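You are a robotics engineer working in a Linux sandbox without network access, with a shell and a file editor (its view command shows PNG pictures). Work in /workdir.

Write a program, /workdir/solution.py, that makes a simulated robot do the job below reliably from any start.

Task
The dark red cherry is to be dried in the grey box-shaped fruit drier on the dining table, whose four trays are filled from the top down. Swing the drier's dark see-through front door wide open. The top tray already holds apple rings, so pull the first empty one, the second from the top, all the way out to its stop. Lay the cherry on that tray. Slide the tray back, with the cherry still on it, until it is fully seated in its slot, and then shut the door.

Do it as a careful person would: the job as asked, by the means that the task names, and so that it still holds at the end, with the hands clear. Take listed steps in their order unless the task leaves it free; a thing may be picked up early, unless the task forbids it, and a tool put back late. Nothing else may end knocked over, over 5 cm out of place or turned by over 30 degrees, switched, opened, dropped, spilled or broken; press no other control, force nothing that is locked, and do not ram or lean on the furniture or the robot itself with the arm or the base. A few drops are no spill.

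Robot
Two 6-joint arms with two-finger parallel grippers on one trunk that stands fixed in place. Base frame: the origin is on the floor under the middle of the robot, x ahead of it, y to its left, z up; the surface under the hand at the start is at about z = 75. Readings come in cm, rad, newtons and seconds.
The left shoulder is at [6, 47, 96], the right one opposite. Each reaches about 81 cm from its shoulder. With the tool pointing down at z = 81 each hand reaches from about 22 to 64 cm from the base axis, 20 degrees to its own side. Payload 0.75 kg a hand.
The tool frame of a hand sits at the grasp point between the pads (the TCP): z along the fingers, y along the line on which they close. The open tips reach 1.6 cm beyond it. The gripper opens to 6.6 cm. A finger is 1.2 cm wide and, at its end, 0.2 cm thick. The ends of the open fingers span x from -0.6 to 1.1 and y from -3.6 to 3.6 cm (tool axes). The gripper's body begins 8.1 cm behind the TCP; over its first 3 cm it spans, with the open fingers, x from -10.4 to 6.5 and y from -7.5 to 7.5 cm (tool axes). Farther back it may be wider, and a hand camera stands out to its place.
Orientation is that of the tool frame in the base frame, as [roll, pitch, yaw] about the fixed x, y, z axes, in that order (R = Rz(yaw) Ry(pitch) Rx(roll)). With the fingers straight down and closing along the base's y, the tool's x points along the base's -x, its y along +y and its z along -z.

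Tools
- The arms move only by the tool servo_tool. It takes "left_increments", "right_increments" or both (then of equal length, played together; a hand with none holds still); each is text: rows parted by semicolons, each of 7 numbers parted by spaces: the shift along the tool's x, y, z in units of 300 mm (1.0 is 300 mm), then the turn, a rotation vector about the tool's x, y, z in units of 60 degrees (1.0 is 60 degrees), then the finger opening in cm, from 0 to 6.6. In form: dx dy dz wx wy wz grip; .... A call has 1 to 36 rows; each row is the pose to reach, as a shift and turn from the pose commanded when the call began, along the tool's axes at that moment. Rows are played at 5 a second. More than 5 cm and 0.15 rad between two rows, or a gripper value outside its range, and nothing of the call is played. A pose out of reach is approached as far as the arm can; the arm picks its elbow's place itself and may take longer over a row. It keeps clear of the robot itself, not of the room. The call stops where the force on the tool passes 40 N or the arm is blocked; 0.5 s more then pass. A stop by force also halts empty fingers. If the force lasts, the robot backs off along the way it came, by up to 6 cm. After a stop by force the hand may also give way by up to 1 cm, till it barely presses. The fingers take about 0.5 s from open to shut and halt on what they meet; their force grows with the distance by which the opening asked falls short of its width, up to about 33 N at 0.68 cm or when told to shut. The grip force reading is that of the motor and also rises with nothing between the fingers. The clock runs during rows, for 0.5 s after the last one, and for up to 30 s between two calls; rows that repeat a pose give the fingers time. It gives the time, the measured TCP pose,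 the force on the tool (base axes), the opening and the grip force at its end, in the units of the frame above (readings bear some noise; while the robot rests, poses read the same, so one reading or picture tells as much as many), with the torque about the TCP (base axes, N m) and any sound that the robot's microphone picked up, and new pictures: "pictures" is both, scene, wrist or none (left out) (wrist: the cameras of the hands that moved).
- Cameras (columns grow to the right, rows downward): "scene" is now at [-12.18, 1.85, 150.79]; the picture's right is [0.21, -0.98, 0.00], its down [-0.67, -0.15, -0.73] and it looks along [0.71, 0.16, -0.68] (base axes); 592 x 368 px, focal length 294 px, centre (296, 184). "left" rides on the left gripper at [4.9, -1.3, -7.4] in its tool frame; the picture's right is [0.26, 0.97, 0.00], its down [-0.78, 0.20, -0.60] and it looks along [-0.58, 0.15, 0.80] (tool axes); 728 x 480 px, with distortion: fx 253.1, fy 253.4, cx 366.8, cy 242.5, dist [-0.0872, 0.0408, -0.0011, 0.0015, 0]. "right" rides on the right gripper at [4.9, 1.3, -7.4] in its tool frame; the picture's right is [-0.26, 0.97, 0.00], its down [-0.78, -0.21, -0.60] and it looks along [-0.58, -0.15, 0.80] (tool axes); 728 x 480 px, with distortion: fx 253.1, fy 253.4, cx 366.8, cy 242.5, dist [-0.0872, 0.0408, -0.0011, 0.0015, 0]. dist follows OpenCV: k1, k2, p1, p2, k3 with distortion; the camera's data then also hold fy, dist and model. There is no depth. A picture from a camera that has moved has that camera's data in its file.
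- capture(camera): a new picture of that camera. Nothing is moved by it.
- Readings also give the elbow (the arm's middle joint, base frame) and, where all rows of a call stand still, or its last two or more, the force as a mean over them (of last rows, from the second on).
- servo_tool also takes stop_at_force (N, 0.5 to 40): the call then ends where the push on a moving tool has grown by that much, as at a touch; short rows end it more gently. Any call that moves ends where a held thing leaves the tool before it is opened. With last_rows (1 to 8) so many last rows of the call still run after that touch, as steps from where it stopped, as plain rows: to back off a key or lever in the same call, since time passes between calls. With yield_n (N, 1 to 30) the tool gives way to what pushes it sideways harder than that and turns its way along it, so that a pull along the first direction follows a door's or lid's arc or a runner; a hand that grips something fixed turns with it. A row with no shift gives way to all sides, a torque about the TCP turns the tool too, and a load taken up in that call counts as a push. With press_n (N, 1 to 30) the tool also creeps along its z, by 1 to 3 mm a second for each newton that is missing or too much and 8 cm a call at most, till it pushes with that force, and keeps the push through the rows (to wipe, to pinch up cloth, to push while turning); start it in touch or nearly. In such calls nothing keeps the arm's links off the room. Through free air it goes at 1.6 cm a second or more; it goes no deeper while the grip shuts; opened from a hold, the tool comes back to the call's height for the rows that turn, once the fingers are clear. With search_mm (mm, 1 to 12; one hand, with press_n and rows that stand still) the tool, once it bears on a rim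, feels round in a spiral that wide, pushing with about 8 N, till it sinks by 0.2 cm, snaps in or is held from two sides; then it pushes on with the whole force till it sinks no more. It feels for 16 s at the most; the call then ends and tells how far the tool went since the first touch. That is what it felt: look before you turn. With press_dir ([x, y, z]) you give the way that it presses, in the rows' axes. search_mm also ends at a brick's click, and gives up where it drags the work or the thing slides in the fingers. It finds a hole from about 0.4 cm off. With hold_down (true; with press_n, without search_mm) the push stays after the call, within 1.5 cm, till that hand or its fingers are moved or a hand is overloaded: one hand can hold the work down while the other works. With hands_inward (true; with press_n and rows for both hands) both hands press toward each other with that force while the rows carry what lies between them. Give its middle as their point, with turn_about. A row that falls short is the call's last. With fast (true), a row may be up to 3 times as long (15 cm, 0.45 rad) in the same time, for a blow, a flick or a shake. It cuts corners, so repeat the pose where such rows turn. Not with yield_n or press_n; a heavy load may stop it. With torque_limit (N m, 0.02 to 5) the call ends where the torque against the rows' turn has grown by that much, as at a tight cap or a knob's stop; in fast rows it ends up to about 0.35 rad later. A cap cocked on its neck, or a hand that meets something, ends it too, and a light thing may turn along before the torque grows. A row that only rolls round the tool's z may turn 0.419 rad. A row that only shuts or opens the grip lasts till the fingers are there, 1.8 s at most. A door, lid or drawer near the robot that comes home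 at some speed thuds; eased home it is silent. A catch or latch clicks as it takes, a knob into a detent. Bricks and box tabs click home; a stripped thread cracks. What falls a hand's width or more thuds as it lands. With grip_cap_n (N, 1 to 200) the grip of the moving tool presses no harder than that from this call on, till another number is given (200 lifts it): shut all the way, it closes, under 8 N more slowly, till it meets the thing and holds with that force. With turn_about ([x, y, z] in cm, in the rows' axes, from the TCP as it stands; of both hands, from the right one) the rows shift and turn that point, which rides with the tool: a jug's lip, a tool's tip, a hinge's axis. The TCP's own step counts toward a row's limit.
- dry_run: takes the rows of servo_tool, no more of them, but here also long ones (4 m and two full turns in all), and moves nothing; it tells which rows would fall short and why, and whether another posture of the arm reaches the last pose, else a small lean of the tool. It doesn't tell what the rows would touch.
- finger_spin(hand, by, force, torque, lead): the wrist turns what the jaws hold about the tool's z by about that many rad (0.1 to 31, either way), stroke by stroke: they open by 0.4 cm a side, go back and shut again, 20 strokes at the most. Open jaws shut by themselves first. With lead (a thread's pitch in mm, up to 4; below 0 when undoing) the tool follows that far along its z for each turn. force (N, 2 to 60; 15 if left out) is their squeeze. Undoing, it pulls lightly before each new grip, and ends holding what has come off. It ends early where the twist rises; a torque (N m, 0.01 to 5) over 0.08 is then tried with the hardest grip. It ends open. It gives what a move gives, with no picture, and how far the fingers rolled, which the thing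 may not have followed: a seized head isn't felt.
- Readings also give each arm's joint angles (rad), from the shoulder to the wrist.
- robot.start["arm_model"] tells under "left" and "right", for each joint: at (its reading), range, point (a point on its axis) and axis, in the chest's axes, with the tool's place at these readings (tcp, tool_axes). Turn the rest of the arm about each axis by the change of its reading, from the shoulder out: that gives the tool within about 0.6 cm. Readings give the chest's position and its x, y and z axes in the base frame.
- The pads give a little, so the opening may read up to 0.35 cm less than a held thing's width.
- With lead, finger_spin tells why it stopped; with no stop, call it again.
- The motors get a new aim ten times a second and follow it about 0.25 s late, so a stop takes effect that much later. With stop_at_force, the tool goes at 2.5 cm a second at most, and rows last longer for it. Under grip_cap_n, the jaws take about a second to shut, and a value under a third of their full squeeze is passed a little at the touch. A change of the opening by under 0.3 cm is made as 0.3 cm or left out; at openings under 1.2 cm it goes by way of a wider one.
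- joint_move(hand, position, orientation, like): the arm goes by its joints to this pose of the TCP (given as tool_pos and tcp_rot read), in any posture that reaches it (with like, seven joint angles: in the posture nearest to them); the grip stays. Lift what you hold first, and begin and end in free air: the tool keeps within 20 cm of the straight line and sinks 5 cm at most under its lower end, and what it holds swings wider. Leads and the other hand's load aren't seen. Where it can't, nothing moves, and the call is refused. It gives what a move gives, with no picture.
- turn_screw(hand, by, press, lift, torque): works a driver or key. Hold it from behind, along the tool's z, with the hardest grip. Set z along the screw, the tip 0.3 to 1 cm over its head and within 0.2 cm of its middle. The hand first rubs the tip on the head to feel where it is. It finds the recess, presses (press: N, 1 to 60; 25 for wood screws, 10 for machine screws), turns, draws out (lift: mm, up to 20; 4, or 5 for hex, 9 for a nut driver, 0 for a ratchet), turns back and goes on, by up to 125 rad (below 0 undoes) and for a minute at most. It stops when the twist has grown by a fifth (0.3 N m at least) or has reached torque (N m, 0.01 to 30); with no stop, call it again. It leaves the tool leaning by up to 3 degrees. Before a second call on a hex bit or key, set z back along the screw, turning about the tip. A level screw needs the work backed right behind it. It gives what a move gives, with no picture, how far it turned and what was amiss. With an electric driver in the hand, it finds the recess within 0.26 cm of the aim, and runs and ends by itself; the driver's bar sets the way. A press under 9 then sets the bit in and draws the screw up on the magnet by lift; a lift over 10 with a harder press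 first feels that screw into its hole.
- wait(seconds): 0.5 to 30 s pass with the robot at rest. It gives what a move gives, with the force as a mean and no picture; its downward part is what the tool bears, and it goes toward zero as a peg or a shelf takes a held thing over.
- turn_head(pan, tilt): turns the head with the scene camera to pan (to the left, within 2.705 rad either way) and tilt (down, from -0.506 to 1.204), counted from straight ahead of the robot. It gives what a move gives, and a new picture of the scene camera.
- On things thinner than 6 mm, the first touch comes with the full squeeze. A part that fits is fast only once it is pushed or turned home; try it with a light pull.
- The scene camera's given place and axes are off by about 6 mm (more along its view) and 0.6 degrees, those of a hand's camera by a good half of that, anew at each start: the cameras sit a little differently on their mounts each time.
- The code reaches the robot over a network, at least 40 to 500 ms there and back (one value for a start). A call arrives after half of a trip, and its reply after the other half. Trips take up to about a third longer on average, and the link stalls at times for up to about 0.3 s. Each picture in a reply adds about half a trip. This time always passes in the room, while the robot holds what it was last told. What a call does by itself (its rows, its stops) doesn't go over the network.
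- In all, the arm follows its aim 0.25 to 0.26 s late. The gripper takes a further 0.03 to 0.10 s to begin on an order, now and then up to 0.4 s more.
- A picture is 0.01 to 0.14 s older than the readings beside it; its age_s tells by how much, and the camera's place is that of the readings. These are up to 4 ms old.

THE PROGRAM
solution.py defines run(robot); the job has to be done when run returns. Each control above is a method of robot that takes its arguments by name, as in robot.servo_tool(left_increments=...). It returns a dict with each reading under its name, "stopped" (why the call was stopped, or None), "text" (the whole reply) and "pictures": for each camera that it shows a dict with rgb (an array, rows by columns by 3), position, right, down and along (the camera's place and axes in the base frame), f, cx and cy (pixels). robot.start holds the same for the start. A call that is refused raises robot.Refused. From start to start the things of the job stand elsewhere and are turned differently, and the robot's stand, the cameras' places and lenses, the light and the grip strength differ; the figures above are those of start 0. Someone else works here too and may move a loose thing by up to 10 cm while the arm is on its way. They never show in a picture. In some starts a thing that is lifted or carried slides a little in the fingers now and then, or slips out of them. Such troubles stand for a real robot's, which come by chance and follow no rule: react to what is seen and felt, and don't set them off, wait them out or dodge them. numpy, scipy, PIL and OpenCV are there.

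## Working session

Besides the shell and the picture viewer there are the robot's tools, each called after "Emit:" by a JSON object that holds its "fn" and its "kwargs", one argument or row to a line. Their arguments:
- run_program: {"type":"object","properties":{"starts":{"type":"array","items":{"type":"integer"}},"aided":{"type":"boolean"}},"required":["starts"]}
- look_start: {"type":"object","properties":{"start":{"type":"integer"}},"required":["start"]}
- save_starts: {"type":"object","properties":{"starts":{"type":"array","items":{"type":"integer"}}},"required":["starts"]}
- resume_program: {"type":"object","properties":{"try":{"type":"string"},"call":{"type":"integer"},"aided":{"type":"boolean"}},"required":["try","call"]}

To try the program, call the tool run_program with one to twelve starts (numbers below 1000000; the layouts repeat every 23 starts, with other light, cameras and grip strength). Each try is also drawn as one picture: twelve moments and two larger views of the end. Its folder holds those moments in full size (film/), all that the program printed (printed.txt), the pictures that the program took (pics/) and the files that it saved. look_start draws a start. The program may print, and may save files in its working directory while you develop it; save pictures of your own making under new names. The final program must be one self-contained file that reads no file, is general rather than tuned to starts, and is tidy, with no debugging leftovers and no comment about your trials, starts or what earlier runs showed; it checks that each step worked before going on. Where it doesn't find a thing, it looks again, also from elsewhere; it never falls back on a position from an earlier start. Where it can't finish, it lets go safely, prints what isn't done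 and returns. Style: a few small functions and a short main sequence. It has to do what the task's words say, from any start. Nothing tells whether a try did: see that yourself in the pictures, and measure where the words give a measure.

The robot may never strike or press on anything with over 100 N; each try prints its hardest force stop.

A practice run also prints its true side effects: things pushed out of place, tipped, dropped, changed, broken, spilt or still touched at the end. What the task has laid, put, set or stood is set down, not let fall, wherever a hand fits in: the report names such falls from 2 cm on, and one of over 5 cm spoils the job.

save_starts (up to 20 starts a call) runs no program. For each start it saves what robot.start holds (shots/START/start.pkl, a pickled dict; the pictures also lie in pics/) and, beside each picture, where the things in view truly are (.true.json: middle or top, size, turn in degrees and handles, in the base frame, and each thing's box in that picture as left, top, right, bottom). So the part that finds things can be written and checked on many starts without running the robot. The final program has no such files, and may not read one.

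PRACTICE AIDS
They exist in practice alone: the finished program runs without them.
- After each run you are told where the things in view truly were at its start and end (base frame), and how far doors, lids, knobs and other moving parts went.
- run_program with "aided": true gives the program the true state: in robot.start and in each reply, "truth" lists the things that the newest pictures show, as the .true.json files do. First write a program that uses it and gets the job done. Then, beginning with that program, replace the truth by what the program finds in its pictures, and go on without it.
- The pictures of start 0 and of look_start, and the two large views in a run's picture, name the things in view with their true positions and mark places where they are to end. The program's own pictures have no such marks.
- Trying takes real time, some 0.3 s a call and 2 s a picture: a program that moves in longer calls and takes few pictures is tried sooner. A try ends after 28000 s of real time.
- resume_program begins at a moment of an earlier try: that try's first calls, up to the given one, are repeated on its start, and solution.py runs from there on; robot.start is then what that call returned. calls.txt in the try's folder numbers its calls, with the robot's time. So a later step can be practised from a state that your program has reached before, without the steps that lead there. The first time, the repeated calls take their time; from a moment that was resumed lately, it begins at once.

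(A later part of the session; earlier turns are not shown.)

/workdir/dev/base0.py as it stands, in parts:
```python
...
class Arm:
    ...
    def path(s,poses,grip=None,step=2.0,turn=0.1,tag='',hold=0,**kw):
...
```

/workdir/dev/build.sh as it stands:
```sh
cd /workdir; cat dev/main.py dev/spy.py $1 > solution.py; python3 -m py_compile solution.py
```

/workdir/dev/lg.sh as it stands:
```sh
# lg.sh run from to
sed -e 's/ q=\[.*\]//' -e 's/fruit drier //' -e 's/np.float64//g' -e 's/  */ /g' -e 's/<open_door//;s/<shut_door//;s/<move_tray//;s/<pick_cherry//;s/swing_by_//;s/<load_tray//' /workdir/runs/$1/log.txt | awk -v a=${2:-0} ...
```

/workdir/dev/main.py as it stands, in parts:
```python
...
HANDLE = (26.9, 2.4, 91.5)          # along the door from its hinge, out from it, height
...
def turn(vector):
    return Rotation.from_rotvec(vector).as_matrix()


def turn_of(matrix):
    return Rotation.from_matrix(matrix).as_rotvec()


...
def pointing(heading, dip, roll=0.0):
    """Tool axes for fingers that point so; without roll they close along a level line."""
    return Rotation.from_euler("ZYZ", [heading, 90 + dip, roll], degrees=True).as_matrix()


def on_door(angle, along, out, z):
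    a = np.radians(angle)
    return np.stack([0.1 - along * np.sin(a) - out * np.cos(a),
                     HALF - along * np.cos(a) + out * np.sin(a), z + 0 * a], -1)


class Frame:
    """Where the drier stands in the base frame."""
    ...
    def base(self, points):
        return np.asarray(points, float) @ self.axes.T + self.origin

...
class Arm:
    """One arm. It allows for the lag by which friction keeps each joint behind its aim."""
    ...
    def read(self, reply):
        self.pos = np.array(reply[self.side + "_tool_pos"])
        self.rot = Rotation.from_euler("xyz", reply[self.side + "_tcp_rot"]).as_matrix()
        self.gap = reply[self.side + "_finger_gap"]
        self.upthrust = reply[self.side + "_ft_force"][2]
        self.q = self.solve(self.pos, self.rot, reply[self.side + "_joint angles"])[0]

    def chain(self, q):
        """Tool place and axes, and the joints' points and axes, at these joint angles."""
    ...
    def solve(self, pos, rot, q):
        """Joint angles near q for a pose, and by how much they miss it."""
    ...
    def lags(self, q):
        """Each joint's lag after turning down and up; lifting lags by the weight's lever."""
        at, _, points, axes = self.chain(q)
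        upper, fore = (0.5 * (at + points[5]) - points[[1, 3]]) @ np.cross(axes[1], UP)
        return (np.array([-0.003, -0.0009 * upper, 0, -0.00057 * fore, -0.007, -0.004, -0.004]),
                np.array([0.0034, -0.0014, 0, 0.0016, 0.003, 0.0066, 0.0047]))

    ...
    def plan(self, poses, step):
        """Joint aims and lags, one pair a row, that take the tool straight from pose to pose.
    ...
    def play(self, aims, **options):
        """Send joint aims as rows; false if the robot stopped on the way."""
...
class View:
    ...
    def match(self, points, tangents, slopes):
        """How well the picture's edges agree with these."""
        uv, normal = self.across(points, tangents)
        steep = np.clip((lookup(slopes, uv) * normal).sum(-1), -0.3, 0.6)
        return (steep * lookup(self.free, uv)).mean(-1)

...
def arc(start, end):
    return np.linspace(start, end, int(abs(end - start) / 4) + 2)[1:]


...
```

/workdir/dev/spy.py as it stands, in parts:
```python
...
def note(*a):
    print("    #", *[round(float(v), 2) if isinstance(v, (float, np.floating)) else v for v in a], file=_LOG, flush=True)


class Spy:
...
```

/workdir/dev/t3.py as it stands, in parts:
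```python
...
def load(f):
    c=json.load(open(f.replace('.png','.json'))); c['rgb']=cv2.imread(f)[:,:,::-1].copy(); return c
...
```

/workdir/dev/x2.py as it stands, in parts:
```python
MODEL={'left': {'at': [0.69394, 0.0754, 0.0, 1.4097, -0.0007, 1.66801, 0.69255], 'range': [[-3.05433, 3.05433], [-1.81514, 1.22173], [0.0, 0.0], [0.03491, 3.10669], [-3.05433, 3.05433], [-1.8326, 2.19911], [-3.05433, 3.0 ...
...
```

```bash
cd /workdir; sed -n 3p dev/x2.py > dev/model.py; cat dev/model.py > dev/x3.py; cat >> dev/x3.py <<'E'

def run(robot):
    robot.start.setdefault("arm_model",MODEL)
    robot = Spy(robot)
    arm = Arm(robot, "right"); arm.grip=0
    lo,hi=arm.lags(arm.q); arm.aim=arm.q+np.array([lo[0],hi[1],0,lo[3],hi[4],0,0])
    d=Frame([62.3+2.27,9.25-1.5,0.28],-1.1); rot=d.axes@pointing(10,30)
    rows=arm.plan([(d.base(on_door(a,*HANDLE)),rot) for a in arc(0,8)],0.15)
    for part in np.array_split(rows,len(rows)):
        ok=arm.play(part[:,0]); note(arm.pos-arm.chain(part[-1,0]-part[-1,1])[0], (arm.aim-arm.q)*100)
        if not ok: break
E
sh dev/build.sh dev/x3.py; head -c 300 dev/model.py
```

```text
MODEL={'left': {'at': [0.69394, 0.0754, 0.0, 1.4097, -0.0007, 1.66801, 0.69255], 'range': [[-3.05433, 3.05433], [-1.81514, 1.22173], [0.0, 0.0], [0.03491, 3.10669], [-3.05433, 3.05433], [-1.8326, 2.19911], [-3.05433, 3.05433]], 'point': [[6.0, 47.0, -4.8], [6.0, 47.0, 0.0], [6.0, 47.0, 0.0], [12.3, 
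```

Emit:
{"fn": "resume_program", "kwargs": {
  "try": "022_start118",
  "call": 15,
  "aided": true
}}

```text
start 118: the program ran to its end; ended at 61 s after 34 calls; force stops 0; side effects: drier door is still touched; picture: runs/023_start118/film.png
truly, at the start (base frame, cm): fruit drier door middle [63.3, 7.8, 91.2], turned to 0.2 degrees (shut 0.0, open 110.0); cherry middle [36.7, -10.8, 76.0], turned -55.0 degrees; raclette cheese slice middle [52.0, -18.0, 77.7], turned -48.0 degrees; raclette cheese slice middle [52.0, -18.0, 77.1], turned -62.0 degrees; raclette cheese slice middle [52.0, -18.0, 76.5], turned -76.0 degrees; raclette cheese slice middle [52.0, -18.0, 75.9], turned -90.0 degrees; cheese plate middle [52.0, -18.0, 75.9], turned -90.0 degrees
truly, at the end (base frame, cm): fruit drier door middle [61.2, 7.9, 91.2], turned to 8.4 degrees (shut 0.0, open 110.0); cherry middle [36.7, -10.8, 76.0], turned -55.0 degrees; fruit drier heat dial middle [62.0, -1.0, 78.2], turned to 0.0 degrees (shut 0.0, open 200.0); raclette cheese slice middle [52.0, -18.0, 77.7], turned -48.0 degrees; raclette cheese slice middle [52.0, -18.0, 77.1], turned -62.0 degrees; raclette cheese slice middle [52.0, -18.0, 76.5], turned -76.0 degrees; fruit drier top tray middle [76.1, 8.0, 95.6], slid to 0.05 (shut 0.0, open 18.0); cheese plate middle [52.0, -18.0, 75.9], turned -90.0 degrees; fruit drier middle [78.0, 8.0, 88.1], turned -90.0 degrees; pepper mill head middle [78.0, -22.0, 88.3], turned to -0.0 degrees (shut 0.0, open 360.0); pepper mill middle [78.0, -22.0, 80.6], turned -90.0 degrees; bread roll middle [60.0, -35.5, 77.3]; bread roll middle [49.0, -35.5, 77.3]; wine glass middle [71.0, 37.0, 83.2], turned -90.0 degrees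; fork middle [52.0, 40.5, 75.1], turned -90.0 degrees; fork middle [51.0, -44.5, 75.1], turned -90.0 degrees
truly, parts that move: fruit drier door turns from 0 (shut) to 110 (open) degrees: 0.2 at the start, 0 to 8.4 on the way, 8.4 at the end; fruit drier heat dial turns from 0 (shut) to 200 (open) degrees: 0 at the start, 0 to 0 on the way, 0 at the end; pepper mill head turns from 0 (shut) to 360 (open) degrees: -0 at the start, -0 to -0 on the way, -0 at the end; fruit drier top tray slides from 0 (shut) to 180 (open) mm: 0.5 at the start, 0.5 to 0.5 on the way, 0.5 at the end
```

```bash
cd /workdir; sh dev/lg.sh 023_start118 | cut -c1-220
```

```text
[1] t=31.8 R n=1 p=[62.34 -4.52 91.61] F=[7.8 6.6 3.5] gap=0.44 gf=32.9 | T door (-0.0, [63.1, 22.9, 85.0]) | T cherry [36.7, -10.8, 76.0] | # [-0.01 -0.01 0.01] [ 0.25 -2.1 0. -0.59 1.11 0.28 -1.06]
[2] t=32.7 R n=1 p=[62.3 -4.54 91.61] F=[22.6 21.5 -3.9] gap=0.44 gf=33.1 | T door (0.1, [63.1, 22.9, 85.0]) | # [-0.05 -0.03 0.01] [ 0.2 -3.86 0. -1.53 2.89 0.83 -2.65]
[3] t=33.6 R n=1 p=[62.22 -4.53 91.59] F=[13.8 9.6 -8.3] gap=0.43 gf=32.4 | T door (0.2, [63.1, 22.9, 85.0]) | # [-0.13 -0.02 -0.01] [ 0.18 -5.01 0. -1.5 1.49 0.67 -1.06]
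[4] t=34.5 R n=1 p=[62.2 -4.53 91.6 ] F=[ 17.4 13.4 -10.1] gap=0.43 gf=33.2 | # [-0.01 -0.06 -0.02] [ 0.42 -5.28 0. -0.89 0.65 0.68 -0.03]
[5] t=35.3 R n=1 p=[62.14 -4.54 91.61] F=[28.8 25.6 -8.8] gap=0.43 gf=32.3 | T door (0.4, [63.1, 22.9, 85.0]) | # [ 0.07 -0.12 -0.02] [ 0.58 -5.33 0. -0.89 0.97 0.91 -0.24]
[6] t=36.2 R n=1 p=[61.91 -4.51 91.61] F=[25. 22.9 -7.9] gap=0.44 gf=32.8 | T door (0.9, [63.1, 22.9, 85.0]) | # [-0.02 -0.13 -0.04] [ 0.46 -5.09 0. -1.39 1.32 0.81 -0.96]
[7] t=37.1 R n=1 p=[61.69 -4.48 91.6 ] F=[23.8 22.3 -7.4] gap=0.44 gf=33.4 | T door (1.3, [63.1, 22.9, 85.0]) | # [-0.1 -0.14 -0.07] [ 0.38 -4.84 0. -1.95 1.68 0.91 -1.45]
[8] t=38.0 R n=1 p=[61.49 -4.46 91.62] F=[23. 23.1 -7.4] gap=0.44 gf=33.4 | T door (1.8, [63.1, 22.9, 85.0]) | # [-0.15 -0.16 -0.06] [ 0.36 -4.6 0. -2.26 1.43 0.5 -1.24]
[9] t=38.9 R n=1 p=[61.41 -4.45 91.6 ] F=[23.8 22. -6.5] gap=0.44 gf=32.8 | T door (2.0, [63.1, 22.9, 85.0]) | # [-0.09 -0.2 -0.1 ] [ 0.51 -4.68 0. -2.19 1.36 0.71 -0.97]
[10] t=39.7 R n=1 p=[61.33 -4.43 91.6 ] F=[23.3 21.4 -6.9] gap=0.44 gf=33.0 | T door (2.1, [63.1, 22.9, 85.0]) | # [-0.03 -0.22 -0.11] [ 0.6 -4.86 0. -1.88 1.19 0.64 -0.67]
[11] t=40.6 R n=1 p=[61.28 -4.42 91.61] F=[22.9 20.8 -7.6] gap=0.44 gf=32.7 | T door (2.2, [63.1, 22.9, 85.0]) | # [ 0.06 -0.25 -0.12] [ 0.72 -5.05 0. -1.63 1.4 0.7 -0.8 ]
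[12] t=41.5 R n=1 p=[61.24 -4.42 91.63] F=[22.6 19.8 -7.1] gap=0.44 gf=33.1 | T door (2.3, [63.1, 22.9, 85.0]) | # [ 0.16 -0.3 -0.12] [ 0.83 -5.32 0. -1.11 1.31 0.44 -0.6 ]
[13] t=42.4 R n=1 p=[61.06 -4.41 91.63] F=[23.2 19.7 -7.4] gap=0.44 gf=33.3 | T door (2.7, [63.1, 22.9, 85.0]) | # [ 0.12 -0.33 -0.13] [ 0.82 -5.16 0. -1.41 1.3 0.44 -0.8 ]
[14] t=43.2 R n=1 p=[60.96 -4.39 91.62] F=[19.3 16. -8. ] gap=0.44 gf=33.4 | T door (3.0, [63.1, 22.9, 85.0]) | # [ 0.17 -0.35 -0.16] [ 0.92 -5.23 0. -1.33 1.24 0.55 -0.71]
[15] t=44.1 R n=1 p=[60.9 -4.38 91.64] F=[23.7 18.8 -7.4] gap=0.44 gf=33.3 | T door (3.1, [63.1, 22.9, 85.0]) | # [ 0.24 -0.37 -0.14] [ 1.04 -5.37 0. -0.97 0.95 0.55 -0.3 ]
[16] t=45.0 R n=1 p=[60.68 -4.37 91.62] F=[23.3 19.4 -7. ] gap=0.44 gf=33.3 | T door (3.6, [63.1, 22.9, 85.0]) | # [ 0.16 -0.38 -0.16] [ 0.95 -5.1 0. -1.54 1.35 0.63 -0.93]
[17] t=45.9 R n=1 p=[60.6 -4.34 91.66] F=[22.8 19.2 -7.9] gap=0.44 gf=32.5 | T door (3.7, [63.1, 22.9, 85.0]) | # [ 0.22 -0.38 -0.12] [ 1.02 -5.22 0. -1.17 1.03 0.58 -0.5 ]
[18] t=46.8 R n=1 p=[60.45 -4.32 91.63] F=[22.9 19.7 -8.1] gap=0.44 gf=33.8 | T door (4.1, [63.1, 22.9, 85.0]) | # [ 0.2 -0.38 -0.15] [ 1. -5.2 0. -1.35 1.42 0.64 -0.92]
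[19] t=47.7 R n=1 p=[60.3 -4.29 91.66] F=[22.1 18.2 -7. ] gap=0.44 gf=33.0 | T door (4.4, [63.1, 22.9, 85.0]) | # [ 0.19 -0.38 -0.12] [ 0.93 -5.21 0. -1.21 1.34 0.36 -0.93]
[20] t=48.5 R n=1 p=[60.16 -4.29 91.67] F=[21.5 17.5 -6.2] gap=0.44 gf=33.0 | T door (4.8, [63.1, 22.9, 85.0]) | # [ 0.19 -0.4 -0.11] [ 0.96 -5.11 0. -1.35 1.4 0.39 -0.99]
[21] t=49.4 R n=1 p=[59.95 -4.24 91.64] F=[21.3 20. -6.1] gap=0.44 gf=33.3 | T door (5.2, [63.1, 22.9, 85.0]) | # [-0.02 -0.35 -0.14] [ 0.61 -4.68 0. -2.4 2.56 1.5 -2.34]
[22] t=50.3 R n=1 p=[59.9 -4.23 91.64] F=[20.9 19.7 -6.9] gap=0.44 gf=33.2 | T door (5.3, [63.1, 22.9, 85.0]) | # [ 0.07 -0.36 -0.14] [ 0.73 -4.87 0. -2.16 2.8 1.59 -2.45]
[23] t=51.2 R n=1 p=[59.77 -4.18 91.67] F=[21.5 19.4 -7.2] gap=0.44 gf=32.7 | T door (5.6, [63.1, 22.9, 85.0]) | # [ 0.07 -0.34 -0.11] [ 0.75 -4.83 0. -2.12 2.68 1.75 -2.2 ]
[24] t=52.1 R n=1 p=[59.57 -4.16 91.67] F=[22.2 19. -6.9] gap=0.44 gf=32.6 | T door (6.0, [63.1, 22.9, 85.0]) | # [ 0.01 -0.34 -0.11] [ 0.67 -4.65 0. -2.45 2.89 1.73 -2.5 ]
[25] t=53.0 R n=1 p=[59.39 -4.13 91.67] F=[22.2 19.1 -7.3] gap=0.44 gf=33.0 | T door (6.4, [63.1, 22.9, 85.0]) | # [-0.03 -0.35 -0.11] [ 0.61 -4.53 0. -2.66 3.02 1.71 -2.69]
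[26] t=53.8 R n=1 p=[59.27 -4.09 91.7 ] F=[20. 17.8 -8.3] gap=0.44 gf=33.3 | T door (6.6, [63.1, 22.9, 85.0]) | # [-0.02 -0.34 -0.08] [ 0.5 -4.77 0. -2.08 2.68 1.02 -2.49]
[27] t=54.7 R n=1 p=[59.18 -4.1 91.71] F=[20.9 19. -6.8] gap=0.44 gf=32.8 | T door (6.8, [63.1, 22.9, 85.0]) | # [ 0.03 -0.38 -0.07] [ 0.66 -4.67 0. -2.22 2.69 1.35 -2.34]
[28] t=55.6 R n=1 p=[59.06 -4.08 91.69] F=[21.4 18.8 -8.1] gap=0.44 gf=33.3 | T door (7.1, [63.1, 22.9, 85.0]) | # [ 0.05 -0.39 -0.09] [ 0.69 -4.71 0. -2.2 2.72 1.38 -2.36]
[29] t=56.5 R n=1 p=[58.93 -4.04 91.7 ] F=[20.7 19.3 -7.6] gap=0.44 gf=32.1 | T door (7.4, [63.1, 22.9, 85.0]) | # [ 0.05 -0.38 -0.08] [ 0.69 -4.79 0. -1.88 2.12 1.16 -1.76]
[30] t=57.4 R n=1 p=[58.77 -3.99 91.69] F=[21.7 19.2 -8.1] gap=0.44 gf=32.6 | T door (7.8, [63.1, 22.9, 85.0]) | # [ 0.03 -0.36 -0.09] [ 0.63 -4.79 0. -1.9 2.16 1.11 -1.83]
[31] t=58.4 R n=1 p=[58.65 -3.95 91.7 ] F=[16.2 14.2 -7.3] gap=0.44 gf=32.3 | T door (8.0, [63.1, 22.9, 85.0]) | # [ 0.05 -0.35 -0.08] [ 0.6 -4.87 0. -1.82 2.49 1.02 -2.22]
[32] t=59.2 R n=1 p=[58.57 -3.95 91.69] F=[18.2 16.8 -7.5] gap=0.44 gf=33.2 | T door (8.2, [63.1, 22.9, 85.0]) | # [ 0.1 -0.38 -0.09] [ 0.75 -4.96 0. -1.43 1.46 0.98 -1.05]
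[33] t=60.1 R n=1 p=[58.53 -3.94 91.69] F=[19.7 17.4 -7.3] gap=0.44 gf=33.0 | T door (8.3, [63.1, 22.9, 85.0]) | # [ 0.2 -0.4 -0.09] [ 0.85 -5.23 0. -0.89 1.16 0.77 -0.61]
[34] t=61.0 R n=1 p=[58.49 -3.94 91.69] F=[20. 16.4 -7.5] gap=0.44 gf=33.3 | T door (8.4, [63.1, 22.9, 85.0]) | # [ 0.16 -0.4 -0.09] [ 0.82 -5.09 0. -1.16 1.3 0.88 -0.77]
```

```bash
cd /workdir; cat > /tmp/st.py <<'E'
import re,glob,numpy as np,collections
for d in sorted(glob.glob('runs/01[5-9]_*')+glob.glob('runs/02[0-2]_*'),key=lambda d:(int(d.split('start')[1])%23,d)):
    try: L=open(d+'/log.txt').read().split('\n')
    except: continue
    dr=[l for l in L if '# drier' in l]
    best=collections.defaultdict(float); stops=collections.Counter(); q3={}
    for l in L:
        m=re.match(r'\[(\d+)\] (\S+) .*F=\[(.*?)\].*q=\[(.*?)\]',l)
        if not m: continue
        names=m[2].split('<')
        key=next((k for k in ('pull_handle','sweep_door','push_door','slide_tray','lay_cherry','pick_cherry') if k in names),'other')
        F=np.linalg.norm(np.array(m[3].split(),float)); q=np.array(m[4].split(),float)
        best[key]=max(best[key],F); q3[key]=min(q3.get(key,9),q[2])
        if 'STOP' in l: stops[key+':'+names[0]]+=1
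    print(int(d.split('start')[1])%23,d[5:],re.sub(r' +',' ',dr[0][12:60]) if dr else '', ' '.join(f"{k[:6]}={best[k]:.0f}/{q3[k]:.2f}" for k in best if k!='other'),dict(stops))
E
python3 /tmp/st.py
```

```text
0 018_start0 [-0. 0. -0.01 57.49 3.53 -0. ] 0.81 pull_h=23/1.31 sweep_=26/0.92 pick_c=26/1.11 slide_=33/1.34 lay_ch=28/1.03 push_d=18/1.57 {}
0 020_start115 [-0. 0. -0.02 58.52 2.75 0. ] 0.8 pull_h=22/1.34 sweep_=26/0.91 pick_c=25/1.13 slide_=34/1.31 lay_ch=28/1.02 push_d=19/1.59 {}
1 015_start1 [-0. 0. -0. 54.65 -1.62 0. ] 0.79 pull_h=20/1.67 sweep_=26/0.92 pick_c=17/1.54 slide_=33/1.23 lay_ch=27/1.01 push_d=15/1.83 {}
1 020_start116 [-0. 0. 0.02 53.43 -3.14 0. ] 0.81 pull_h=18/1.70 sweep_=25/0.88 pick_c=19/1.33 slide_=29/1.23 lay_ch=26/0.95 push_d=16/1.81 {}
2 016_start2 [ 0. 0. -0.01 58.38 3.09 0. ] 0.8 pull_h=22/1.38 sweep_=25/0.93 pick_c=26/1.06 slide_=34/1.34 lay_ch=26/1.04 push_d=17/1.61 {'slide_tray:slide_tray': 1}
2 022_start117 [-0. 0. -0. 58.26 2.4 0. ] 0.79 pull_h=22/1.40 sweep_=26/0.92 pick_c=26/1.01 slide_=32/1.26 lay_ch=27/1.02 push_d=17/1.59 {}
3 022_start118 [ 0. 0. -0.02 62.3 9.25 0. ] 0.76 pull_h=35/0.94 {'pull_handle:pull_handle': 6}
4 018_start4 [ 0. 0. -0. 59.49 -2.42 0. ] 0.72 pull_h=17/1.58 sweep_=34/0.74 pick_c=21/1.12 slide_=37/1.13 lay_ch=25/1.02 push_d=16/1.76 {}
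5 015_start5 [-0. 0. -0.01 53.28 7.13 -0. ] 0.83 pull_h=26/1.13 sweep_=25/0.92 pick_c=39/1.25 slide_=38/1.64 lay_ch=28/1.01 push_d=19/1.56 {}
5 022_start5 [-0. 0. -0.01 53.37 7.14 -0. ] 0.81 pull_h=26/1.14 sweep_=26/0.87 pick_c=26/1.27 slide_=34/1.65 lay_ch=28/1.01 push_d=20/1.56 {}
6 015_start6 [-0. 0. 0.01 51.9 -0.92 0. ] 0.79 pull_h=18/1.63 sweep_=27/0.94 pick_c=15/1.90 slide_=38/1.22 lay_ch=26/1.00 push_d=15/1.83 {}
7 016_start7 [-0. 0. -0.02 58.66 3.18 -0. ] 0.78 pull_h=26/1.25 sweep_=27/0.90 pick_c=24/1.05 slide_=32/1.32 lay_ch=28/1.00 push_d=18/1.54 {'slide_tray:slide_tray': 1}
8 015_start8 [ 0. 0. -0.01 53.42 -2.21 0. ] 0.79 pull_h=18/1.69 sweep_=30/0.89 pick_c=15/1.82 slide_=34/1.26 lay_ch=25/1.01 push_d=16/1.83 {'slide_tray:slide_tray': 1}
8 017_start100 [-0. 0. -0.02 52.86 -2.49 0. ] 0.79 pull_h=18/1.70 sweep_=28/0.93 pick_c=20/1.85 slide_=34/1.25 lay_ch=26/0.99 push_d=15/1.82 {'slide_tray:slide_tray': 1}
9 017_start101 [ 0. 0. -0. 53.79 -1.87 0. ] 0.79 pull_h=19/1.68 sweep_=28/0.92 pick_c=15/2.07 slide_=37/1.29 lay_ch=27/1.02 push_d=17/1.82 {'slide_tray:slide_tray': 1}
9 018_start101 [ 0. 0. -0.01 53.8 -1.83 0. ] 0.8 pull_h=19/1.67 sweep_=27/0.94 pick_c=14/2.07 slide_=34/1.30 lay_ch=27/1.04 push_d=17/1.83 {}
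10 015_start10 [-0. -0. 0. 58.37 3.45 -0. ] 0.79 pull_h=29/1.40 sweep_=29/0.89 pick_c=29/1.06 slide_=39/1.22 lay_ch=26/1.00 push_d=17/1.58 {}
10 017_start102 [-0. 0. -0.02 57.12 2.38 -0. ] 0.79 pull_h=22/1.39 sweep_=28/0.91 pick_c=26/0.99 slide_=36/1.21 lay_ch=25/1.01 push_d=17/1.62 {'slide_tray:slide_tray': 1}
10 022_start10 [-0. -0. 0. 58.37 3.45 -0. ] 0.79 pull_h=22/1.40 sweep_=28/0.91 pick_c=37/1.06 {'pull_handle:fingers': 1, 'pick_cherry:pick_cherry': 1}
11 016_start11 [-0. 0. -0.01 57.68 2.82 0. ] 0.78 pull_h=22/1.35 sweep_=27/0.94 pick_c=17/1.74 slide_=33/1.24 lay_ch=28/1.00 push_d=19/1.58 {'slide_tray:slide_tray': 1}
11 017_start103 [-0. 0. 0.01 59.11 3.4 -0. ] 0.79 pull_h=22/1.35 sweep_=29/0.92 pick_c=24/1.68 slide_=36/1.23 lay_ch=27/1.01 push_d=18/1.58 {'slide_tray:slide_tray': 1}
12 017_start104 [ 0. 0. 0. 59.7 3.89 0. ] 0.79 pull_h=23/1.35 sweep_=26/0.92 pick_c=22/1.20 slide_=35/1.31 lay_ch=28/1.04 push_d=19/1.61 {}
13 017_start105 [ 0. 0. 0. 52.93 8.87 0. ] 0.83 pull_h=26/1.25 sweep_=27/0.90 pick_c=15/1.86 slide_=35/1.74 lay_ch=28/1.00 push_d=19/1.61 {'slide_tray:slide_tray': 1}
14 016_start14 [-0. 0. -0. 54.54 7.8 0. ] 0.83 pull_h=25/1.04 sweep_=25/0.91 pick_c=18/1.58 slide_=33/1.66 lay_ch=27/1.02 push_d=19/1.51 {}
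14 017_start106 [-0. 0. 0. 52.42 8.42 -0. ] 0.83 pull_h=28/1.03 sweep_=25/0.90 pick_c=17/1.59 slide_=30/1.68 lay_ch=27/1.04 push_d=19/1.43 {}
14 018_start106 [-0. 0. 0. 52.33 8.41 -0. ] 0.82 pull_h=28/1.03 sweep_=26/0.90 pick_c=24/1.37 slide_=31/1.71 lay_ch=28/1.03 push_d=19/1.44 {}
15 016_start15 [ 0. 0. -0.01 58.54 4.02 0. ] 0.78 pull_h=22/1.37 sweep_=29/0.90 pick_c=25/1.14 slide_=34/1.25 lay_ch=28/1.02 push_d=18/1.55 {'slide_tray:slide_tray': 1}
15 017_start107 [-0. 0. -0.01 57.73 3.06 -0. ] 0.77 pull_h=22/1.35 sweep_=28/0.89 pick_c=23/1.19 slide_=34/1.21 lay_ch=29/1.00 push_d=19/1.58 {'slide_tray:slide_tray': 1}
16 015_start16 [-0. -0. -0.01 53.31 -1.27 -0. ] 0.76 pull_h=17/1.74 sweep_=25/0.93 pick_c=23/1.22 slide_=38/1.16 lay_ch=25/1.00 push_d=14/1.83 {}
16 017_start108 [-0. 0. 0.01 51.87 -0.9 -0. ] 0.69 pull_h=21/1.74 sweep_=25/0.91 pick_c=21/1.27 slide_=32/1.14 lay_ch=27/1.01 push_d=15/1.82 {}
17 016_start17 [-0. 0. 0.03 57.76 3.8 0. ] 0.79 pull_h=21/1.42 sweep_=29/0.90 pick_c=23/1.64 slide_=22/1.28 lay_ch=27/1.03 push_d=18/1.56 {}
17 017_start109 [-0. -0. -0.02 58.77 2.55 -0. ] 0.77 pull_h=22/1.37 sweep_=28/0.91 pick_c=18/1.63 slide_=37/1.26 lay_ch=26/1.04 push_d=17/1.60 {}
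18 018_start110 [ 0. 0. -0.01 52.7 7.84 0. ] 0.83 pull_h=24/1.00 sweep_=26/0.89 pick_c=24/1.01 slide_=33/1.71 lay_ch=26/1.00 push_d=17/1.45 {}
19 016_start19 [-0. 0. 0. 57.67 2.63 -0. ] 0.79 pull_h=23/1.41 sweep_=28/0.93 pick_c=21/1.37 slide_=38/1.30 lay_ch=28/1.01 push_d=19/1.59 {'slide_tray:slide_tray': 1}
19 018_start19 [-0. 0. 0. 57.67 2.63 -0. ] 0.79 pull_h=23/1.42 sweep_=27/0.93 pick_c=21/1.38 slide_=33/1.31 lay_ch=29/1.04 push_d=19/1.61 {'slide_tray:slide_tray': 1}
19 019_start111 [-0. -0. 0. 58.25 2.21 -0. ] 0.79 pull_h=24/1.45 sweep_=28/0.92 pick_c=21/1.37 slide_=38/1.28 lay_ch=28/0.28 push_d=19/1.65 {}
20 019_start112 [-0. 0. -0.03 52.52 7.65 -0. ] 0.79 pull_h=30/0.96 sweep_=29/0.89 pick_c=36/0.95 slide_=35/1.66 lay_ch=27/0.26 push_d=21/1.40 {'pick_cherry:close_in': 3, 'pick_cherry:fingers': 1, 'lay_cherry:lay_cherry': 1, 'slide_tray:slide_tray': 1}
20 020_start112 [-0. 0. -0.03 52.51 7.64 -0. ] 0.79 pull_h=28/0.96 sweep_=29/0.89 pick_c=31/1.52 slide_=39/1.66 lay_ch=28/1.00 {}
20 021_start112  pick_c=27/1.99 {}
21 016_start21 [ 0. 0. 0. 51.53 -2.47 -0. ] 0.78 pull_h=19/1.64 sweep_=29/0.92 pick_c=19/1.43 slide_=34/1.18 lay_ch=30/0.99 push_d=17/1.83 {}
21 019_start113 [ 0. 0. -0.01 53.19 -2.74 0. ] 0.81 pull_h=19/1.63 sweep_=29/0.90 pick_c=19/1.47 slide_=33/1.26 lay_ch=33/0.75 push_d=16/1.83 {}
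22 016_start22 [-0. 0. 0.01 53.63 -2.35 0. ] 0.8 pull_h=19/1.69 sweep_=27/0.92 pick_c=17/2.05 slide_=26/1.18 lay_ch=28/1.02 push_d=17/1.83 {}
22 020_start114 [-0. 0. 0.02 51.98 -1.98 -0. ] 0.79 pull_h=19/1.68 sweep_=25/0.93 pick_c=18/1.57 slide_=25/1.16 lay_ch=27/0.96 {}
```

```bash
cd /workdir; ls runs | grep -E "start(3|26|49)$"; cat dev/sim.py | head -40; python3 - <<'E'
import json,glob,numpy as np
for s in range(23):
    T={}
    for f in glob.glob(f'/workdir/shots/{s}/pics/*.true.json'):
        j=json.load(open(f)); j=j if isinstance(j,list) else j.get('things',[])
        for t in j: T[(t['name'],tuple(t.get('centre',t.get('top',[0,0,0]))))]=t
    door=[t for t in T.values() if t['name']=='fruit drier door'][0]
    c=np.array(door['centre'])
    tall=[(t['name'],np.round(np.array(t['centre'][:2])-c[:2],0).tolist(),t['foot_top_z'][1]) for t in T.values() if 'foot_top_z' in t and t['foot_top_z'][1]>81 and 'drier' not in t['name'] and t['centre'][0]<c[0]+8]
    ch=[t['centre'] for t in T.values() if t['name']=='cherry']
    print(s,c[:2],ch,tall)
E
```

```text
007_start3
011_start3
013_start3
014_start3
"""kinematic dry check of main.py: reach, joint limits, clearances"""
import sys,pickle,json; sys.path.insert(0,'/workdir/dev')
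import numpy as np, main as M
from main import *
np.set_printoptions(precision=2,suppress=True,linewidth=190)
M.note=lambda *a: None
def boxd(P,lo,hi): return np.linalg.norm(np.maximum(np.maximum(np.array(lo)-P,P-np.array(hi)),0),axis=1).min()
class World:
    def __init__(s,i,origin=None,cherry=None):
        s.start=pickle.load(open(f'/workdir/shots/{i}/start.pkl','rb'))
        th={t['name']:t for c in('scene','left','right') for t in json.load(open(f'/workdir/shots/{i}/pics/000_{c}.true.json'))['things']}
        s.d=Frame(np.array(th['fruit drier door']['pivot'])-[.1,14.9,85],0); s.cherry=s.d.local(np.array(th['cherry']['centre'])) if 'cherry' in th else np.array([-8,-8,76.])
        if origin is not None: s.d=Frame(origin,0)
        if cherry is not None: s.cherry=np.array(cherry,float)
        s.door=0; s.out=0; s.rep={}; s.body={}
    def record(s,arm,q,prev):
        f=sys._getframe(2); names=[]
        while f and f.f_code.co_name!='run': names.append(f.f_code.co_name); f=f.f_back
        tag=next((n for n in names if n in('park','pull_handle','sweep_door','push_door','slide_tray','pick_cherry','lay_cherry','find_cherry')),'?')+arm.side[0]
        p,R,pts,_=arm.chain(q); L=s.d.local
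        hull=L(p+HULL@R.T); link=L(np.r_[np.linspace(pts[1],pts[3],10),np.linspace(pts[3],pts[5],20),np.linspace(pts[5],p-12*R[:,2],6)])
        s.body[arm.side]=np.r_[hull,link,L(p)[None]]
        tcp=L(p)
        v=tcp[:2]-[.1,HALF]; a=np.degrees(np.arctan2(-v[0],-v[1]))
        if arm.grip==0 and 'handle' in tag: s.door=max(0,a-5.1)
        if 'sweep' in tag and tcp[2]<100 and abs(a-s.door)<5: s.door=a+5*np.sign(s.door-a)
        if 'push' in tag and tcp[2]<100 and abs(a-s.door)<4:
            s.door=a-4
            if s.door<4: s.door=0; arm.clicked=True
        if arm.grip==0 and 'tray' in tag: s.out=np.clip(2.3-tcp[0],0,18)
        door=np.array([on_door(s.door,a,0,z) for a in np.linspace(0,30,16) for z in np.linspace(81.3,101.1,11)])
        dd=lambda P: np.linalg.norm(P[:,None]-door[None],axis=2).min()
        ob=lambda P: min(boxd(P,(0,-15,75),(30,15,101.1)),boxd(P,(-31,-99,0),(99,99,75)),boxd(P,(1.9-s.out,-13.5,91.3),(2,13.5,92.7)),boxd(P,(4,25,75),(12,33,91.5)),boxd(P,(-21,-36,75),(-1,-16,77)))
        other=s.body.get('left' if arm.side=='right' else 'right')
        v=dict(hull=ob(hull),hdoor=dd(hull),link=ob(link),ldoor=dd(link),q5=abs(q[5]),lim=np.minimum(q-arm.limits[:,0],arm.limits[:,1]-q)[[0,1,3,4,5,6]].min(),
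               D=-np.linalg.norm(pts[5]-pts[1]),dq=-np.abs(q-prev).max(),arms=99 if other is None else np.linalg.norm(s.body[arm.side][:,None]-other[None],axis=2).min(),miss=-arm.worst)
        r=s.rep.setdefault(tag,{})
        for k in v: r[k]=min(r.get(k,99),v[k])
def play(arm,aims,**o):
    w=arm.robot
0 [58.3  2.8] [[50.1, -0.6, 76.0]] []
1 [53.3 -2.2] [[31.1, -8.4, 76.0]] [('wine glass', [8.0, 29.0], 91.5)]
2 [58.3  2.8] [[41.6, 0.5, 76.0]] []
3 [63.3  7.8] [[36.7, -10.8, 76.0]] []
4 [58.3 -2.2] [] []
5 [53.3  7.8] [[38.4, -2.2, 76.0]] []
6 [53.3 -2.2] [[25.9, -9.6, 76.0]] []
7 [58.3  2.8] [[37.3, 3.0, 76.0]] []
8 [53.3 -2.2] [[30.8, -10.8, 76.0]] [('wine glass', [8.0, 29.0], 91.5)]
9 [53.3 -2.2] [[25.3, -15.7, 76.0]] []
10 [58.3  2.8] [[41.5, 2.3, 76.0]] []
11 [58.3  2.8] [[30.2, -7.3, 76.0]] []
12 [58.3  2.8] [] []
13 [53.3  7.8] [[27.5, -10.0, 76.0]] []
14 [53.3  7.8] [[28.7, -3.0, 76.0]] [('wine glass', [8.0, 29.0], 91.5)]
15 [58.3  2.8] [[35.3, 1.8, 76.0]] []
16 [53.3 -2.2] [[42.9, -3.2, 76.0]] []
17 [58.3  2.8] [[34.8, -7.9, 76.0]] []
18 [53.3  7.8] [[46.3, 2.8, 76.0]] [('wine glass', [8.0, 29.0], 91.5)]
19 [58.3  2.8] [[37.8, -2.8, 76.0]] []
20 [53.3  7.8] [[24.0, 0.0, 76.0]] [('wine glass', [8.0, 29.0], 91.5)]
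21 [53.3 -2.2] [[40.0, -7.2, 76.0]] [('wine glass', [8.0, 29.0], 91.5)]
22 [53.3 -2.2] [[25.1, -14.2, 76.0]] []
```

```bash
cd /workdir; sed -n 40,80p dev/sim.py; cat > /tmp/k.py <<'E'
import sys,pickle; sys.path.insert(0,'/workdir/dev')
import numpy as np, main as M
from main import *
np.set_printoptions(precision=2,suppress=True,linewidth=190)
class R: start=pickle.load(open('/workdir/shots/3/start.pkl','rb'))
a=Arm(R,'right')
def walk(q,p0,r0,p1,r1):
    sw=turn_of(r0.T@r1); worst=0; m5=9
    for t in np.linspace(0,1,25):
        q2=a.solve(p0+(p1-p0)*t,r0@turn(sw*t),q)[0]; worst=max(worst,abs(q2-q).max()); q=q2; m5=min(m5,abs(q[5]))
    return q,worst,m5
for org in ([65.3,6.3,0],[63.3,7.8,0],[53.3,7.8,0],[58.3,2.8,0],[53.3,-2.2,0]):
  d=Frame(org,0)
  for h,dip in ((10,30),(10,20),(10,10),(15,15),(20,10),(20,20)):
    rot=pointing(h,dip); P=(np.array([29,-40,111.]),pointing(0,85)); q=a.solve(*P,a.q)[0]
    out=[]
    H=on_door(0,*HANDLE)
    for p in (H+(-14,-12,12),H+(-18,0,3),H,on_door(25,*HANDLE),on_door(55,*HANDLE)):
        q,w,m5=walk(q,*P,d.base(p),rot); P=(d.base(p),rot)
        out.append(f"D={np.linalg.norm(P[0]-20*rot[:,2]-a.joints[1]):.1f} q3={q[3]:.2f} q4={q[4]:.1f} q5={q[5]:.2f}/{m5:.2f}")
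    print(org[:2],h,dip,' | '.join(out))
E
python3 /tmp/k.py
```

```text
    w=arm.robot
    for q in aims: w.record(arm,q,arm.q); arm.q=q
    arm.aim=arm.q; arm.pos,arm.rot=arm.chain(arm.q)[:2]; arm.worst=0
    arm.gap=arm.grip if arm.grip>0 else 0 if arm.pos[2]>97.5 else (1.5 if arm.side=='left' else .55 if arm.pos[2]>85 and abs(np.degrees(np.arcsin(-arm.rot[2,2]))-30)<2 else 2.1)
    if arm.side=='right' and arm.gap==2.1: w.cherry=w.d.local(arm.pos+arm.rot@NEST)
    arm.heard=''
    return True
_solve=Arm.solve
def solve(arm,*a):
    q,m=_solve(arm,*a); arm.worst=max(getattr(arm,'worst',0),m); return q,m
Arm.play=play; Arm.solve=solve; Arm.lags=lambda s,q:(np.zeros(7),np.zeros(7)); Arm.look=lambda s:None
M.find_drier=lambda r:r.d; M.sight=lambda a,d,e:d; M.door_angle=lambda r,d:r.door; M.scenes=lambda r:[r]; M.spot_cherry=lambda v,p:1
M.find_cherry=lambda a,d:d.base(a.robot.cherry); M.watch_cherry=lambda a,*c:a.robot.d.base(a.robot.cherry)
M.tray_out=lambda r,d:r.out
def check(*a,**k):
    w=World(*a,**k); c=w.cherry.copy(); M.run(w); print(a,k,w.d.origin,c)
    for t,r in w.rep.items(): print('   %-17s'%t,' '.join(f'{k}={abs(v):5.2f}' for k,v in r.items()))
if __name__=='__main__':
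    for i in sys.argv[1:]: check(int(i))
[65.3, 6.3] 10 30 D=40.9 q3=1.86 q4=-1.2 q5=0.56/0.56 | D=44.9 q3=1.67 q4=-1.4 q5=0.74/0.56 | D=55.6 q3=1.01 q4=-1.1 q5=0.58/0.58 | D=51.1 q3=1.33 q4=-1.3 q5=0.70/0.58 | D=55.3 q3=1.03 q4=-1.1 q5=0.96/0.70
[65.3, 6.3] 10 20 D=38.5 q3=1.96 q4=-1.7 q5=0.60/0.57 | D=43.5 q3=1.73 q4=-1.7 q5=0.84/0.60 | D=54.1 q3=1.13 q4=-1.6 q5=0.56/0.56 | D=49.8 q3=1.41 q4=-1.7 q5=0.75/0.56 | D=54.4 q3=1.11 q4=-1.4 q5=0.99/0.75
[65.3, 6.3] 10 10 D=36.7 q3=2.04 q4=-2.1 q5=0.75/0.59 | D=42.7 q3=1.77 q4=-1.9 q5=0.98/0.75 | D=53.4 q3=1.18 q4=-2.0 q5=0.67/0.67 | D=49.1 q3=1.45 q4=-1.9 q5=0.88/0.67 | D=53.9 q3=1.14 q4=-1.6 q5=1.06/0.88
[65.3, 6.3] 15 15 D=36.6 q3=2.04 q4=-2.0 q5=0.57/0.48 | D=41.7 q3=1.82 q4=-1.9 q5=0.83/0.57 | D=52.8 q3=1.22 q4=-2.0 q5=0.52/0.52 | D=48.2 q3=1.50 q4=-1.9 q5=0.73/0.52 | D=52.6 q3=1.23 q4=-1.6 q5=0.93/0.73
[65.3, 6.3] 20 10 D=35.0 q3=2.10 q4=-2.4 q5=0.59/0.39 | D=40.2 q3=1.89 q4=-2.2 q5=0.86/0.59 | D=51.7 q3=1.29 q4=-2.3 q5=0.53/0.53 | D=46.9 q3=1.57 q4=-2.2 q5=0.75/0.53 | D=51.1 q3=1.33 q4=-1.8 q5=0.90/0.75
[65.3, 6.3] 20 20 D=37.0 q3=2.02 q4=-2.0 q5=0.39/0.36 | D=41.2 q3=1.84 q4=-1.9 q5=0.67/0.39 | D=52.6 q3=1.23 q4=-1.9 q5=0.37/0.37 | D=47.7 q3=1.53 q4=-1.9 q5=0.58/0.37 | D=51.7 q3=1.29 q4=-1.6 q5=0.79/0.58
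[63.3, 7.8] 10 30 D=40.6 q3=1.87 q4=-1.2 q5=0.62/0.62 | D=45.3 q3=1.65 q4=-1.3 q5=0.79/0.62 | D=55.2 q3=1.04 q4=-1.1 q5=0.61/0.61 | D=51.2 q3=1.32 q4=-1.3 q5=0.74/0.61 | D=56.1 q3=0.97 q4=-1.1 q5=1.01/0.74
[63.3, 7.8] 10 20 D=38.3 q3=1.97 q4=-1.7 q5=0.66/0.63 | D=43.9 q3=1.71 q4=-1.6 q5=0.88/0.66 | D=53.8 q3=1.15 q4=-1.6 q5=0.60/0.60 | D=50.0 q3=1.40 q4=-1.6 q5=0.80/0.60 | D=55.2 q3=1.04 q4=-1.4 q5=1.03/0.80
[63.3, 7.8] 10 10 D=36.5 q3=2.04 q4=-2.0 q5=0.80/0.65 | D=43.2 q3=1.75 q4=-1.9 q5=1.02/0.80 | D=53.1 q3=1.20 q4=-1.9 q5=0.71/0.71 | D=49.4 q3=1.43 q4=-1.9 q5=0.92/0.71 | D=54.8 q3=1.08 q4=-1.6 q5=1.10/0.92
[63.3, 7.8] 15 15 D=36.4 q3=2.05 q4=-2.0 q5=0.63/0.54 | D=42.1 q3=1.80 q4=-1.9 q5=0.87/0.63 | D=52.4 q3=1.25 q4=-1.9 q5=0.56/0.56 | D=48.4 q3=1.49 q4=-1.9 q5=0.77/0.56 | D=53.5 q3=1.18 q4=-1.6 q5=0.96/0.77
[63.3, 7.8] 20 10 D=34.7 q3=2.12 q4=-2.3 q5=0.64/0.45 | D=40.6 q3=1.87 q4=-2.1 q5=0.89/0.64 | D=51.3 q3=1.32 q4=-2.3 q5=0.57/0.57 | D=47.0 q3=1.56 q4=-2.1 q5=0.79/0.57 | D=51.8 q3=1.28 q4=-1.8 q5=0.93/0.79
[63.3, 7.8] 20 20 D=36.7 q3=2.04 q4=-1.9 q5=0.45/0.42 | D=41.5 q3=1.83 q4=-1.9 q5=0.71/0.45 | D=52.2 q3=1.26 q4=-1.8 q5=0.41/0.41 | D=47.8 q3=1.52 q4=-1.8 q5=0.62/0.41 | D=52.4 q3=1.24 q4=-1.5 q5=0.83/0.62
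[53.3, 7.8] 10 30 D=35.7 q3=2.08 q4=-1.2 q5=0.82/0.82 | D=41.9 q3=1.81 q4=-1.3 q5=0.96/0.82 | D=48.9 q3=1.46 q4=-1.4 q5=0.67/0.67 | D=46.8 q3=1.57 q4=-1.3 q5=0.86/0.67 | D=53.9 q3=1.14 q4=-1.1 q5=1.13/0.86
[53.3, 7.8] 10 20 D=33.4 q3=2.17 q4=-1.6 q5=0.89/0.84 | D=40.8 q3=1.86 q4=-1.5 q5=1.06/0.89 | D=47.6 q3=1.53 q4=-1.7 q5=0.75/0.75 | D=45.8 q3=1.63 q4=-1.6 q5=0.96/0.75 | D=53.3 q3=1.19 q4=-1.4 q5=1.18/0.96
[53.3, 7.8] 10 10 D=31.7 q3=2.24 q4=-1.8 q5=1.02/0.85 | D=40.1 q3=1.89 q4=-1.7 q5=1.19/1.02 | D=47.0 q3=1.56 q4=-2.0 q5=0.90/0.90 | D=45.3 q3=1.65 q4=-1.8 q5=1.09/0.90 | D=53.0 q3=1.21 q4=-1.5 q5=1.26/1.09
[53.3, 7.8] 15 15 D=31.3 q3=2.25 q4=-1.8 q5=0.85/0.75 | D=38.9 q3=1.94 q4=-1.7 q5=1.05/0.85 | D=46.1 q3=1.61 q4=-2.0 q5=0.75/0.75 | D=44.0 q3=1.71 q4=-1.8 q5=0.95/0.75 | D=51.5 q3=1.31 q4=-1.5 q5=1.13/0.95
[53.3, 7.8] 20 10 D=29.2 q3=2.33 q4=-2.0 q5=0.84/0.66 | D=37.1 q3=2.02 q4=-1.9 q5=1.07/0.84 | D=44.7 q3=1.68 q4=-2.3 q5=0.78/0.78 | D=42.5 q3=1.78 q4=-2.0 q5=0.97/0.78 | D=49.8 q3=1.41 q4=-1.7 q5=1.10/0.97
[53.3, 7.8] 20 20 D=31.3 q3=2.25 q4=-1.7 q5=0.68/0.64 | D=37.9 q3=1.99 q4=-1.7 q5=0.90/0.68 | D=45.5 q3=1.64 q4=-2.0 q5=0.59/0.59 | D=43.1 q3=1.75 q4=-1.8 q5=0.80/0.59 | D=50.2 q3=1.38 q4=-1.5 q5=0.99/0.80
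[58.3, 2.8] 10 30 D=34.4 q3=2.13 q4=-1.3 q5=0.62/0.62 | D=38.8 q3=1.95 q4=-1.4 q5=0.82/0.62 | D=48.2 q3=1.50 q4=-1.4 q5=0.55/0.55 | D=44.4 q3=1.69 q4=-1.5 q5=0.74/0.55 | D=50.0 q3=1.40 q4=-1.2 q5=0.99/0.74
[58.3, 2.8] 10 20 D=31.9 q3=2.23 q4=-1.7 q5=0.69/0.64 | D=37.4 q3=2.01 q4=-1.7 q5=0.94/0.69 | D=46.8 q3=1.57 q4=-1.9 q5=0.64/0.64 | D=43.2 q3=1.75 q4=-1.7 q5=0.85/0.64 | D=49.1 q3=1.45 q4=-1.5 q5=1.06/0.85
[58.3, 2.8] 10 10 D=29.9 q3=2.30 q4=-2.0 q5=0.85/0.67 | D=36.6 q3=2.04 q4=-1.9 q5=1.10/0.85 | D=46.0 q3=1.61 q4=-2.1 q5=0.81/0.81 | D=42.6 q3=1.78 q4=-2.0 q5=1.01/0.81 | D=48.7 q3=1.47 q4=-1.7 q5=1.17/1.01
[58.3, 2.8] 15 15 D=29.9 q3=2.31 q4=-2.0 q5=0.66/0.55 | D=35.6 q3=2.08 q4=-1.9 q5=0.95/0.66 | D=45.3 q3=1.65 q4=-2.2 q5=0.66/0.66 | D=41.5 q3=1.83 q4=-2.0 q5=0.86/0.66 | D=47.4 q3=1.54 q4=-1.7 q5=1.03/0.86
[58.3, 2.8] 20 10 D=28.1 q3=2.37 q4=-2.3 q5=0.68/0.45 | D=33.9 q3=2.15 q4=-2.1 q5=1.00/0.68 | D=44.2 q3=1.70 q4=-2.5 q5=0.71/0.71 | D=40.1 q3=1.89 q4=-2.2 q5=0.91/0.71 | D=45.7 q3=1.63 q4=-1.9 q5=1.03/0.91
[58.3, 2.8] 20 20 D=30.3 q3=2.29 q4=-1.9 q5=0.47/0.42 | D=34.9 q3=2.11 q4=-1.9 q5=0.79/0.47 | D=45.1 q3=1.66 q4=-2.2 q5=0.49/0.49 | D=40.9 q3=1.86 q4=-2.0 q5=0.70/0.49 | D=46.2 q3=1.60 q4=-1.6 q5=0.89/0.70
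[53.3, -2.2] 10 30 D=28.6 q3=2.35 q4=-1.3 q5=0.65/0.65 | D=32.5 q3=2.20 q4=-1.5 q5=0.87/0.65 | D=41.2 q3=1.84 q4=-1.7 q5=0.55/0.55 | D=37.7 q3=1.99 q4=-1.6 q5=0.77/0.55 | D=44.1 q3=1.71 q4=-1.3 q5=1.02/0.77
[53.3, -2.2] 10 20 D=25.9 q3=2.46 q4=-1.7 q5=0.72/0.68 | D=31.2 q3=2.26 q4=-1.7 q5=1.01/0.72 | D=39.7 q3=1.91 q4=-2.0 q5=0.71/0.71 | D=36.5 q3=2.04 q4=-1.8 q5=0.92/0.71 | D=43.4 q3=1.74 q4=-1.5 q5=1.12/0.92
[53.3, -2.2] 10 10 D=23.6 q3=2.54 q4=-2.0 q5=0.89/0.70 | D=30.4 q3=2.29 q4=-1.8 q5=1.19/0.89 | D=39.0 q3=1.94 q4=-2.2 q5=0.92/0.92 | D=35.9 q3=2.07 q4=-2.0 q5=1.10/0.92 | D=43.0 q3=1.76 q4=-1.7 q5=1.25/1.10
[53.3, -2.2] 15 15 D=23.7 q3=2.53 q4=-2.0 q5=0.68/0.57 | D=29.2 q3=2.33 q4=-1.9 q5=1.04/0.68 | D=38.3 q3=1.97 q4=-2.3 q5=0.76/0.76 | D=34.8 q3=2.11 q4=-2.0 q5=0.95/0.76 | D=41.6 q3=1.83 q4=-1.7 q5=1.11/0.95
[53.3, -2.2] 20 10 D=21.8 q3=2.60 q4=-2.3 q5=0.68/0.47 | D=27.5 q3=2.40 q4=-2.1 q5=1.10/0.68 | D=37.2 q3=2.02 q4=-2.6 q5=0.85/0.85 | D=33.3 q3=2.17 q4=-2.2 q5=1.02/0.85 | D=39.9 q3=1.90 q4=-1.8 q5=1.13/1.02
[53.3, -2.2] 20 20 D=24.3 q3=2.51 q4=-1.9 q5=0.47/0.43 | D=28.5 q3=2.36 q4=-1.9 q5=0.88/0.47 | D=38.0 q3=1.98 q4=-2.4 q5=0.60/0.60 | D=34.1 q3=2.14 q4=-2.1 q5=0.80/0.60 | D=40.3 q3=1.88 q4=-1.7 q5=0.97/0.80
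```

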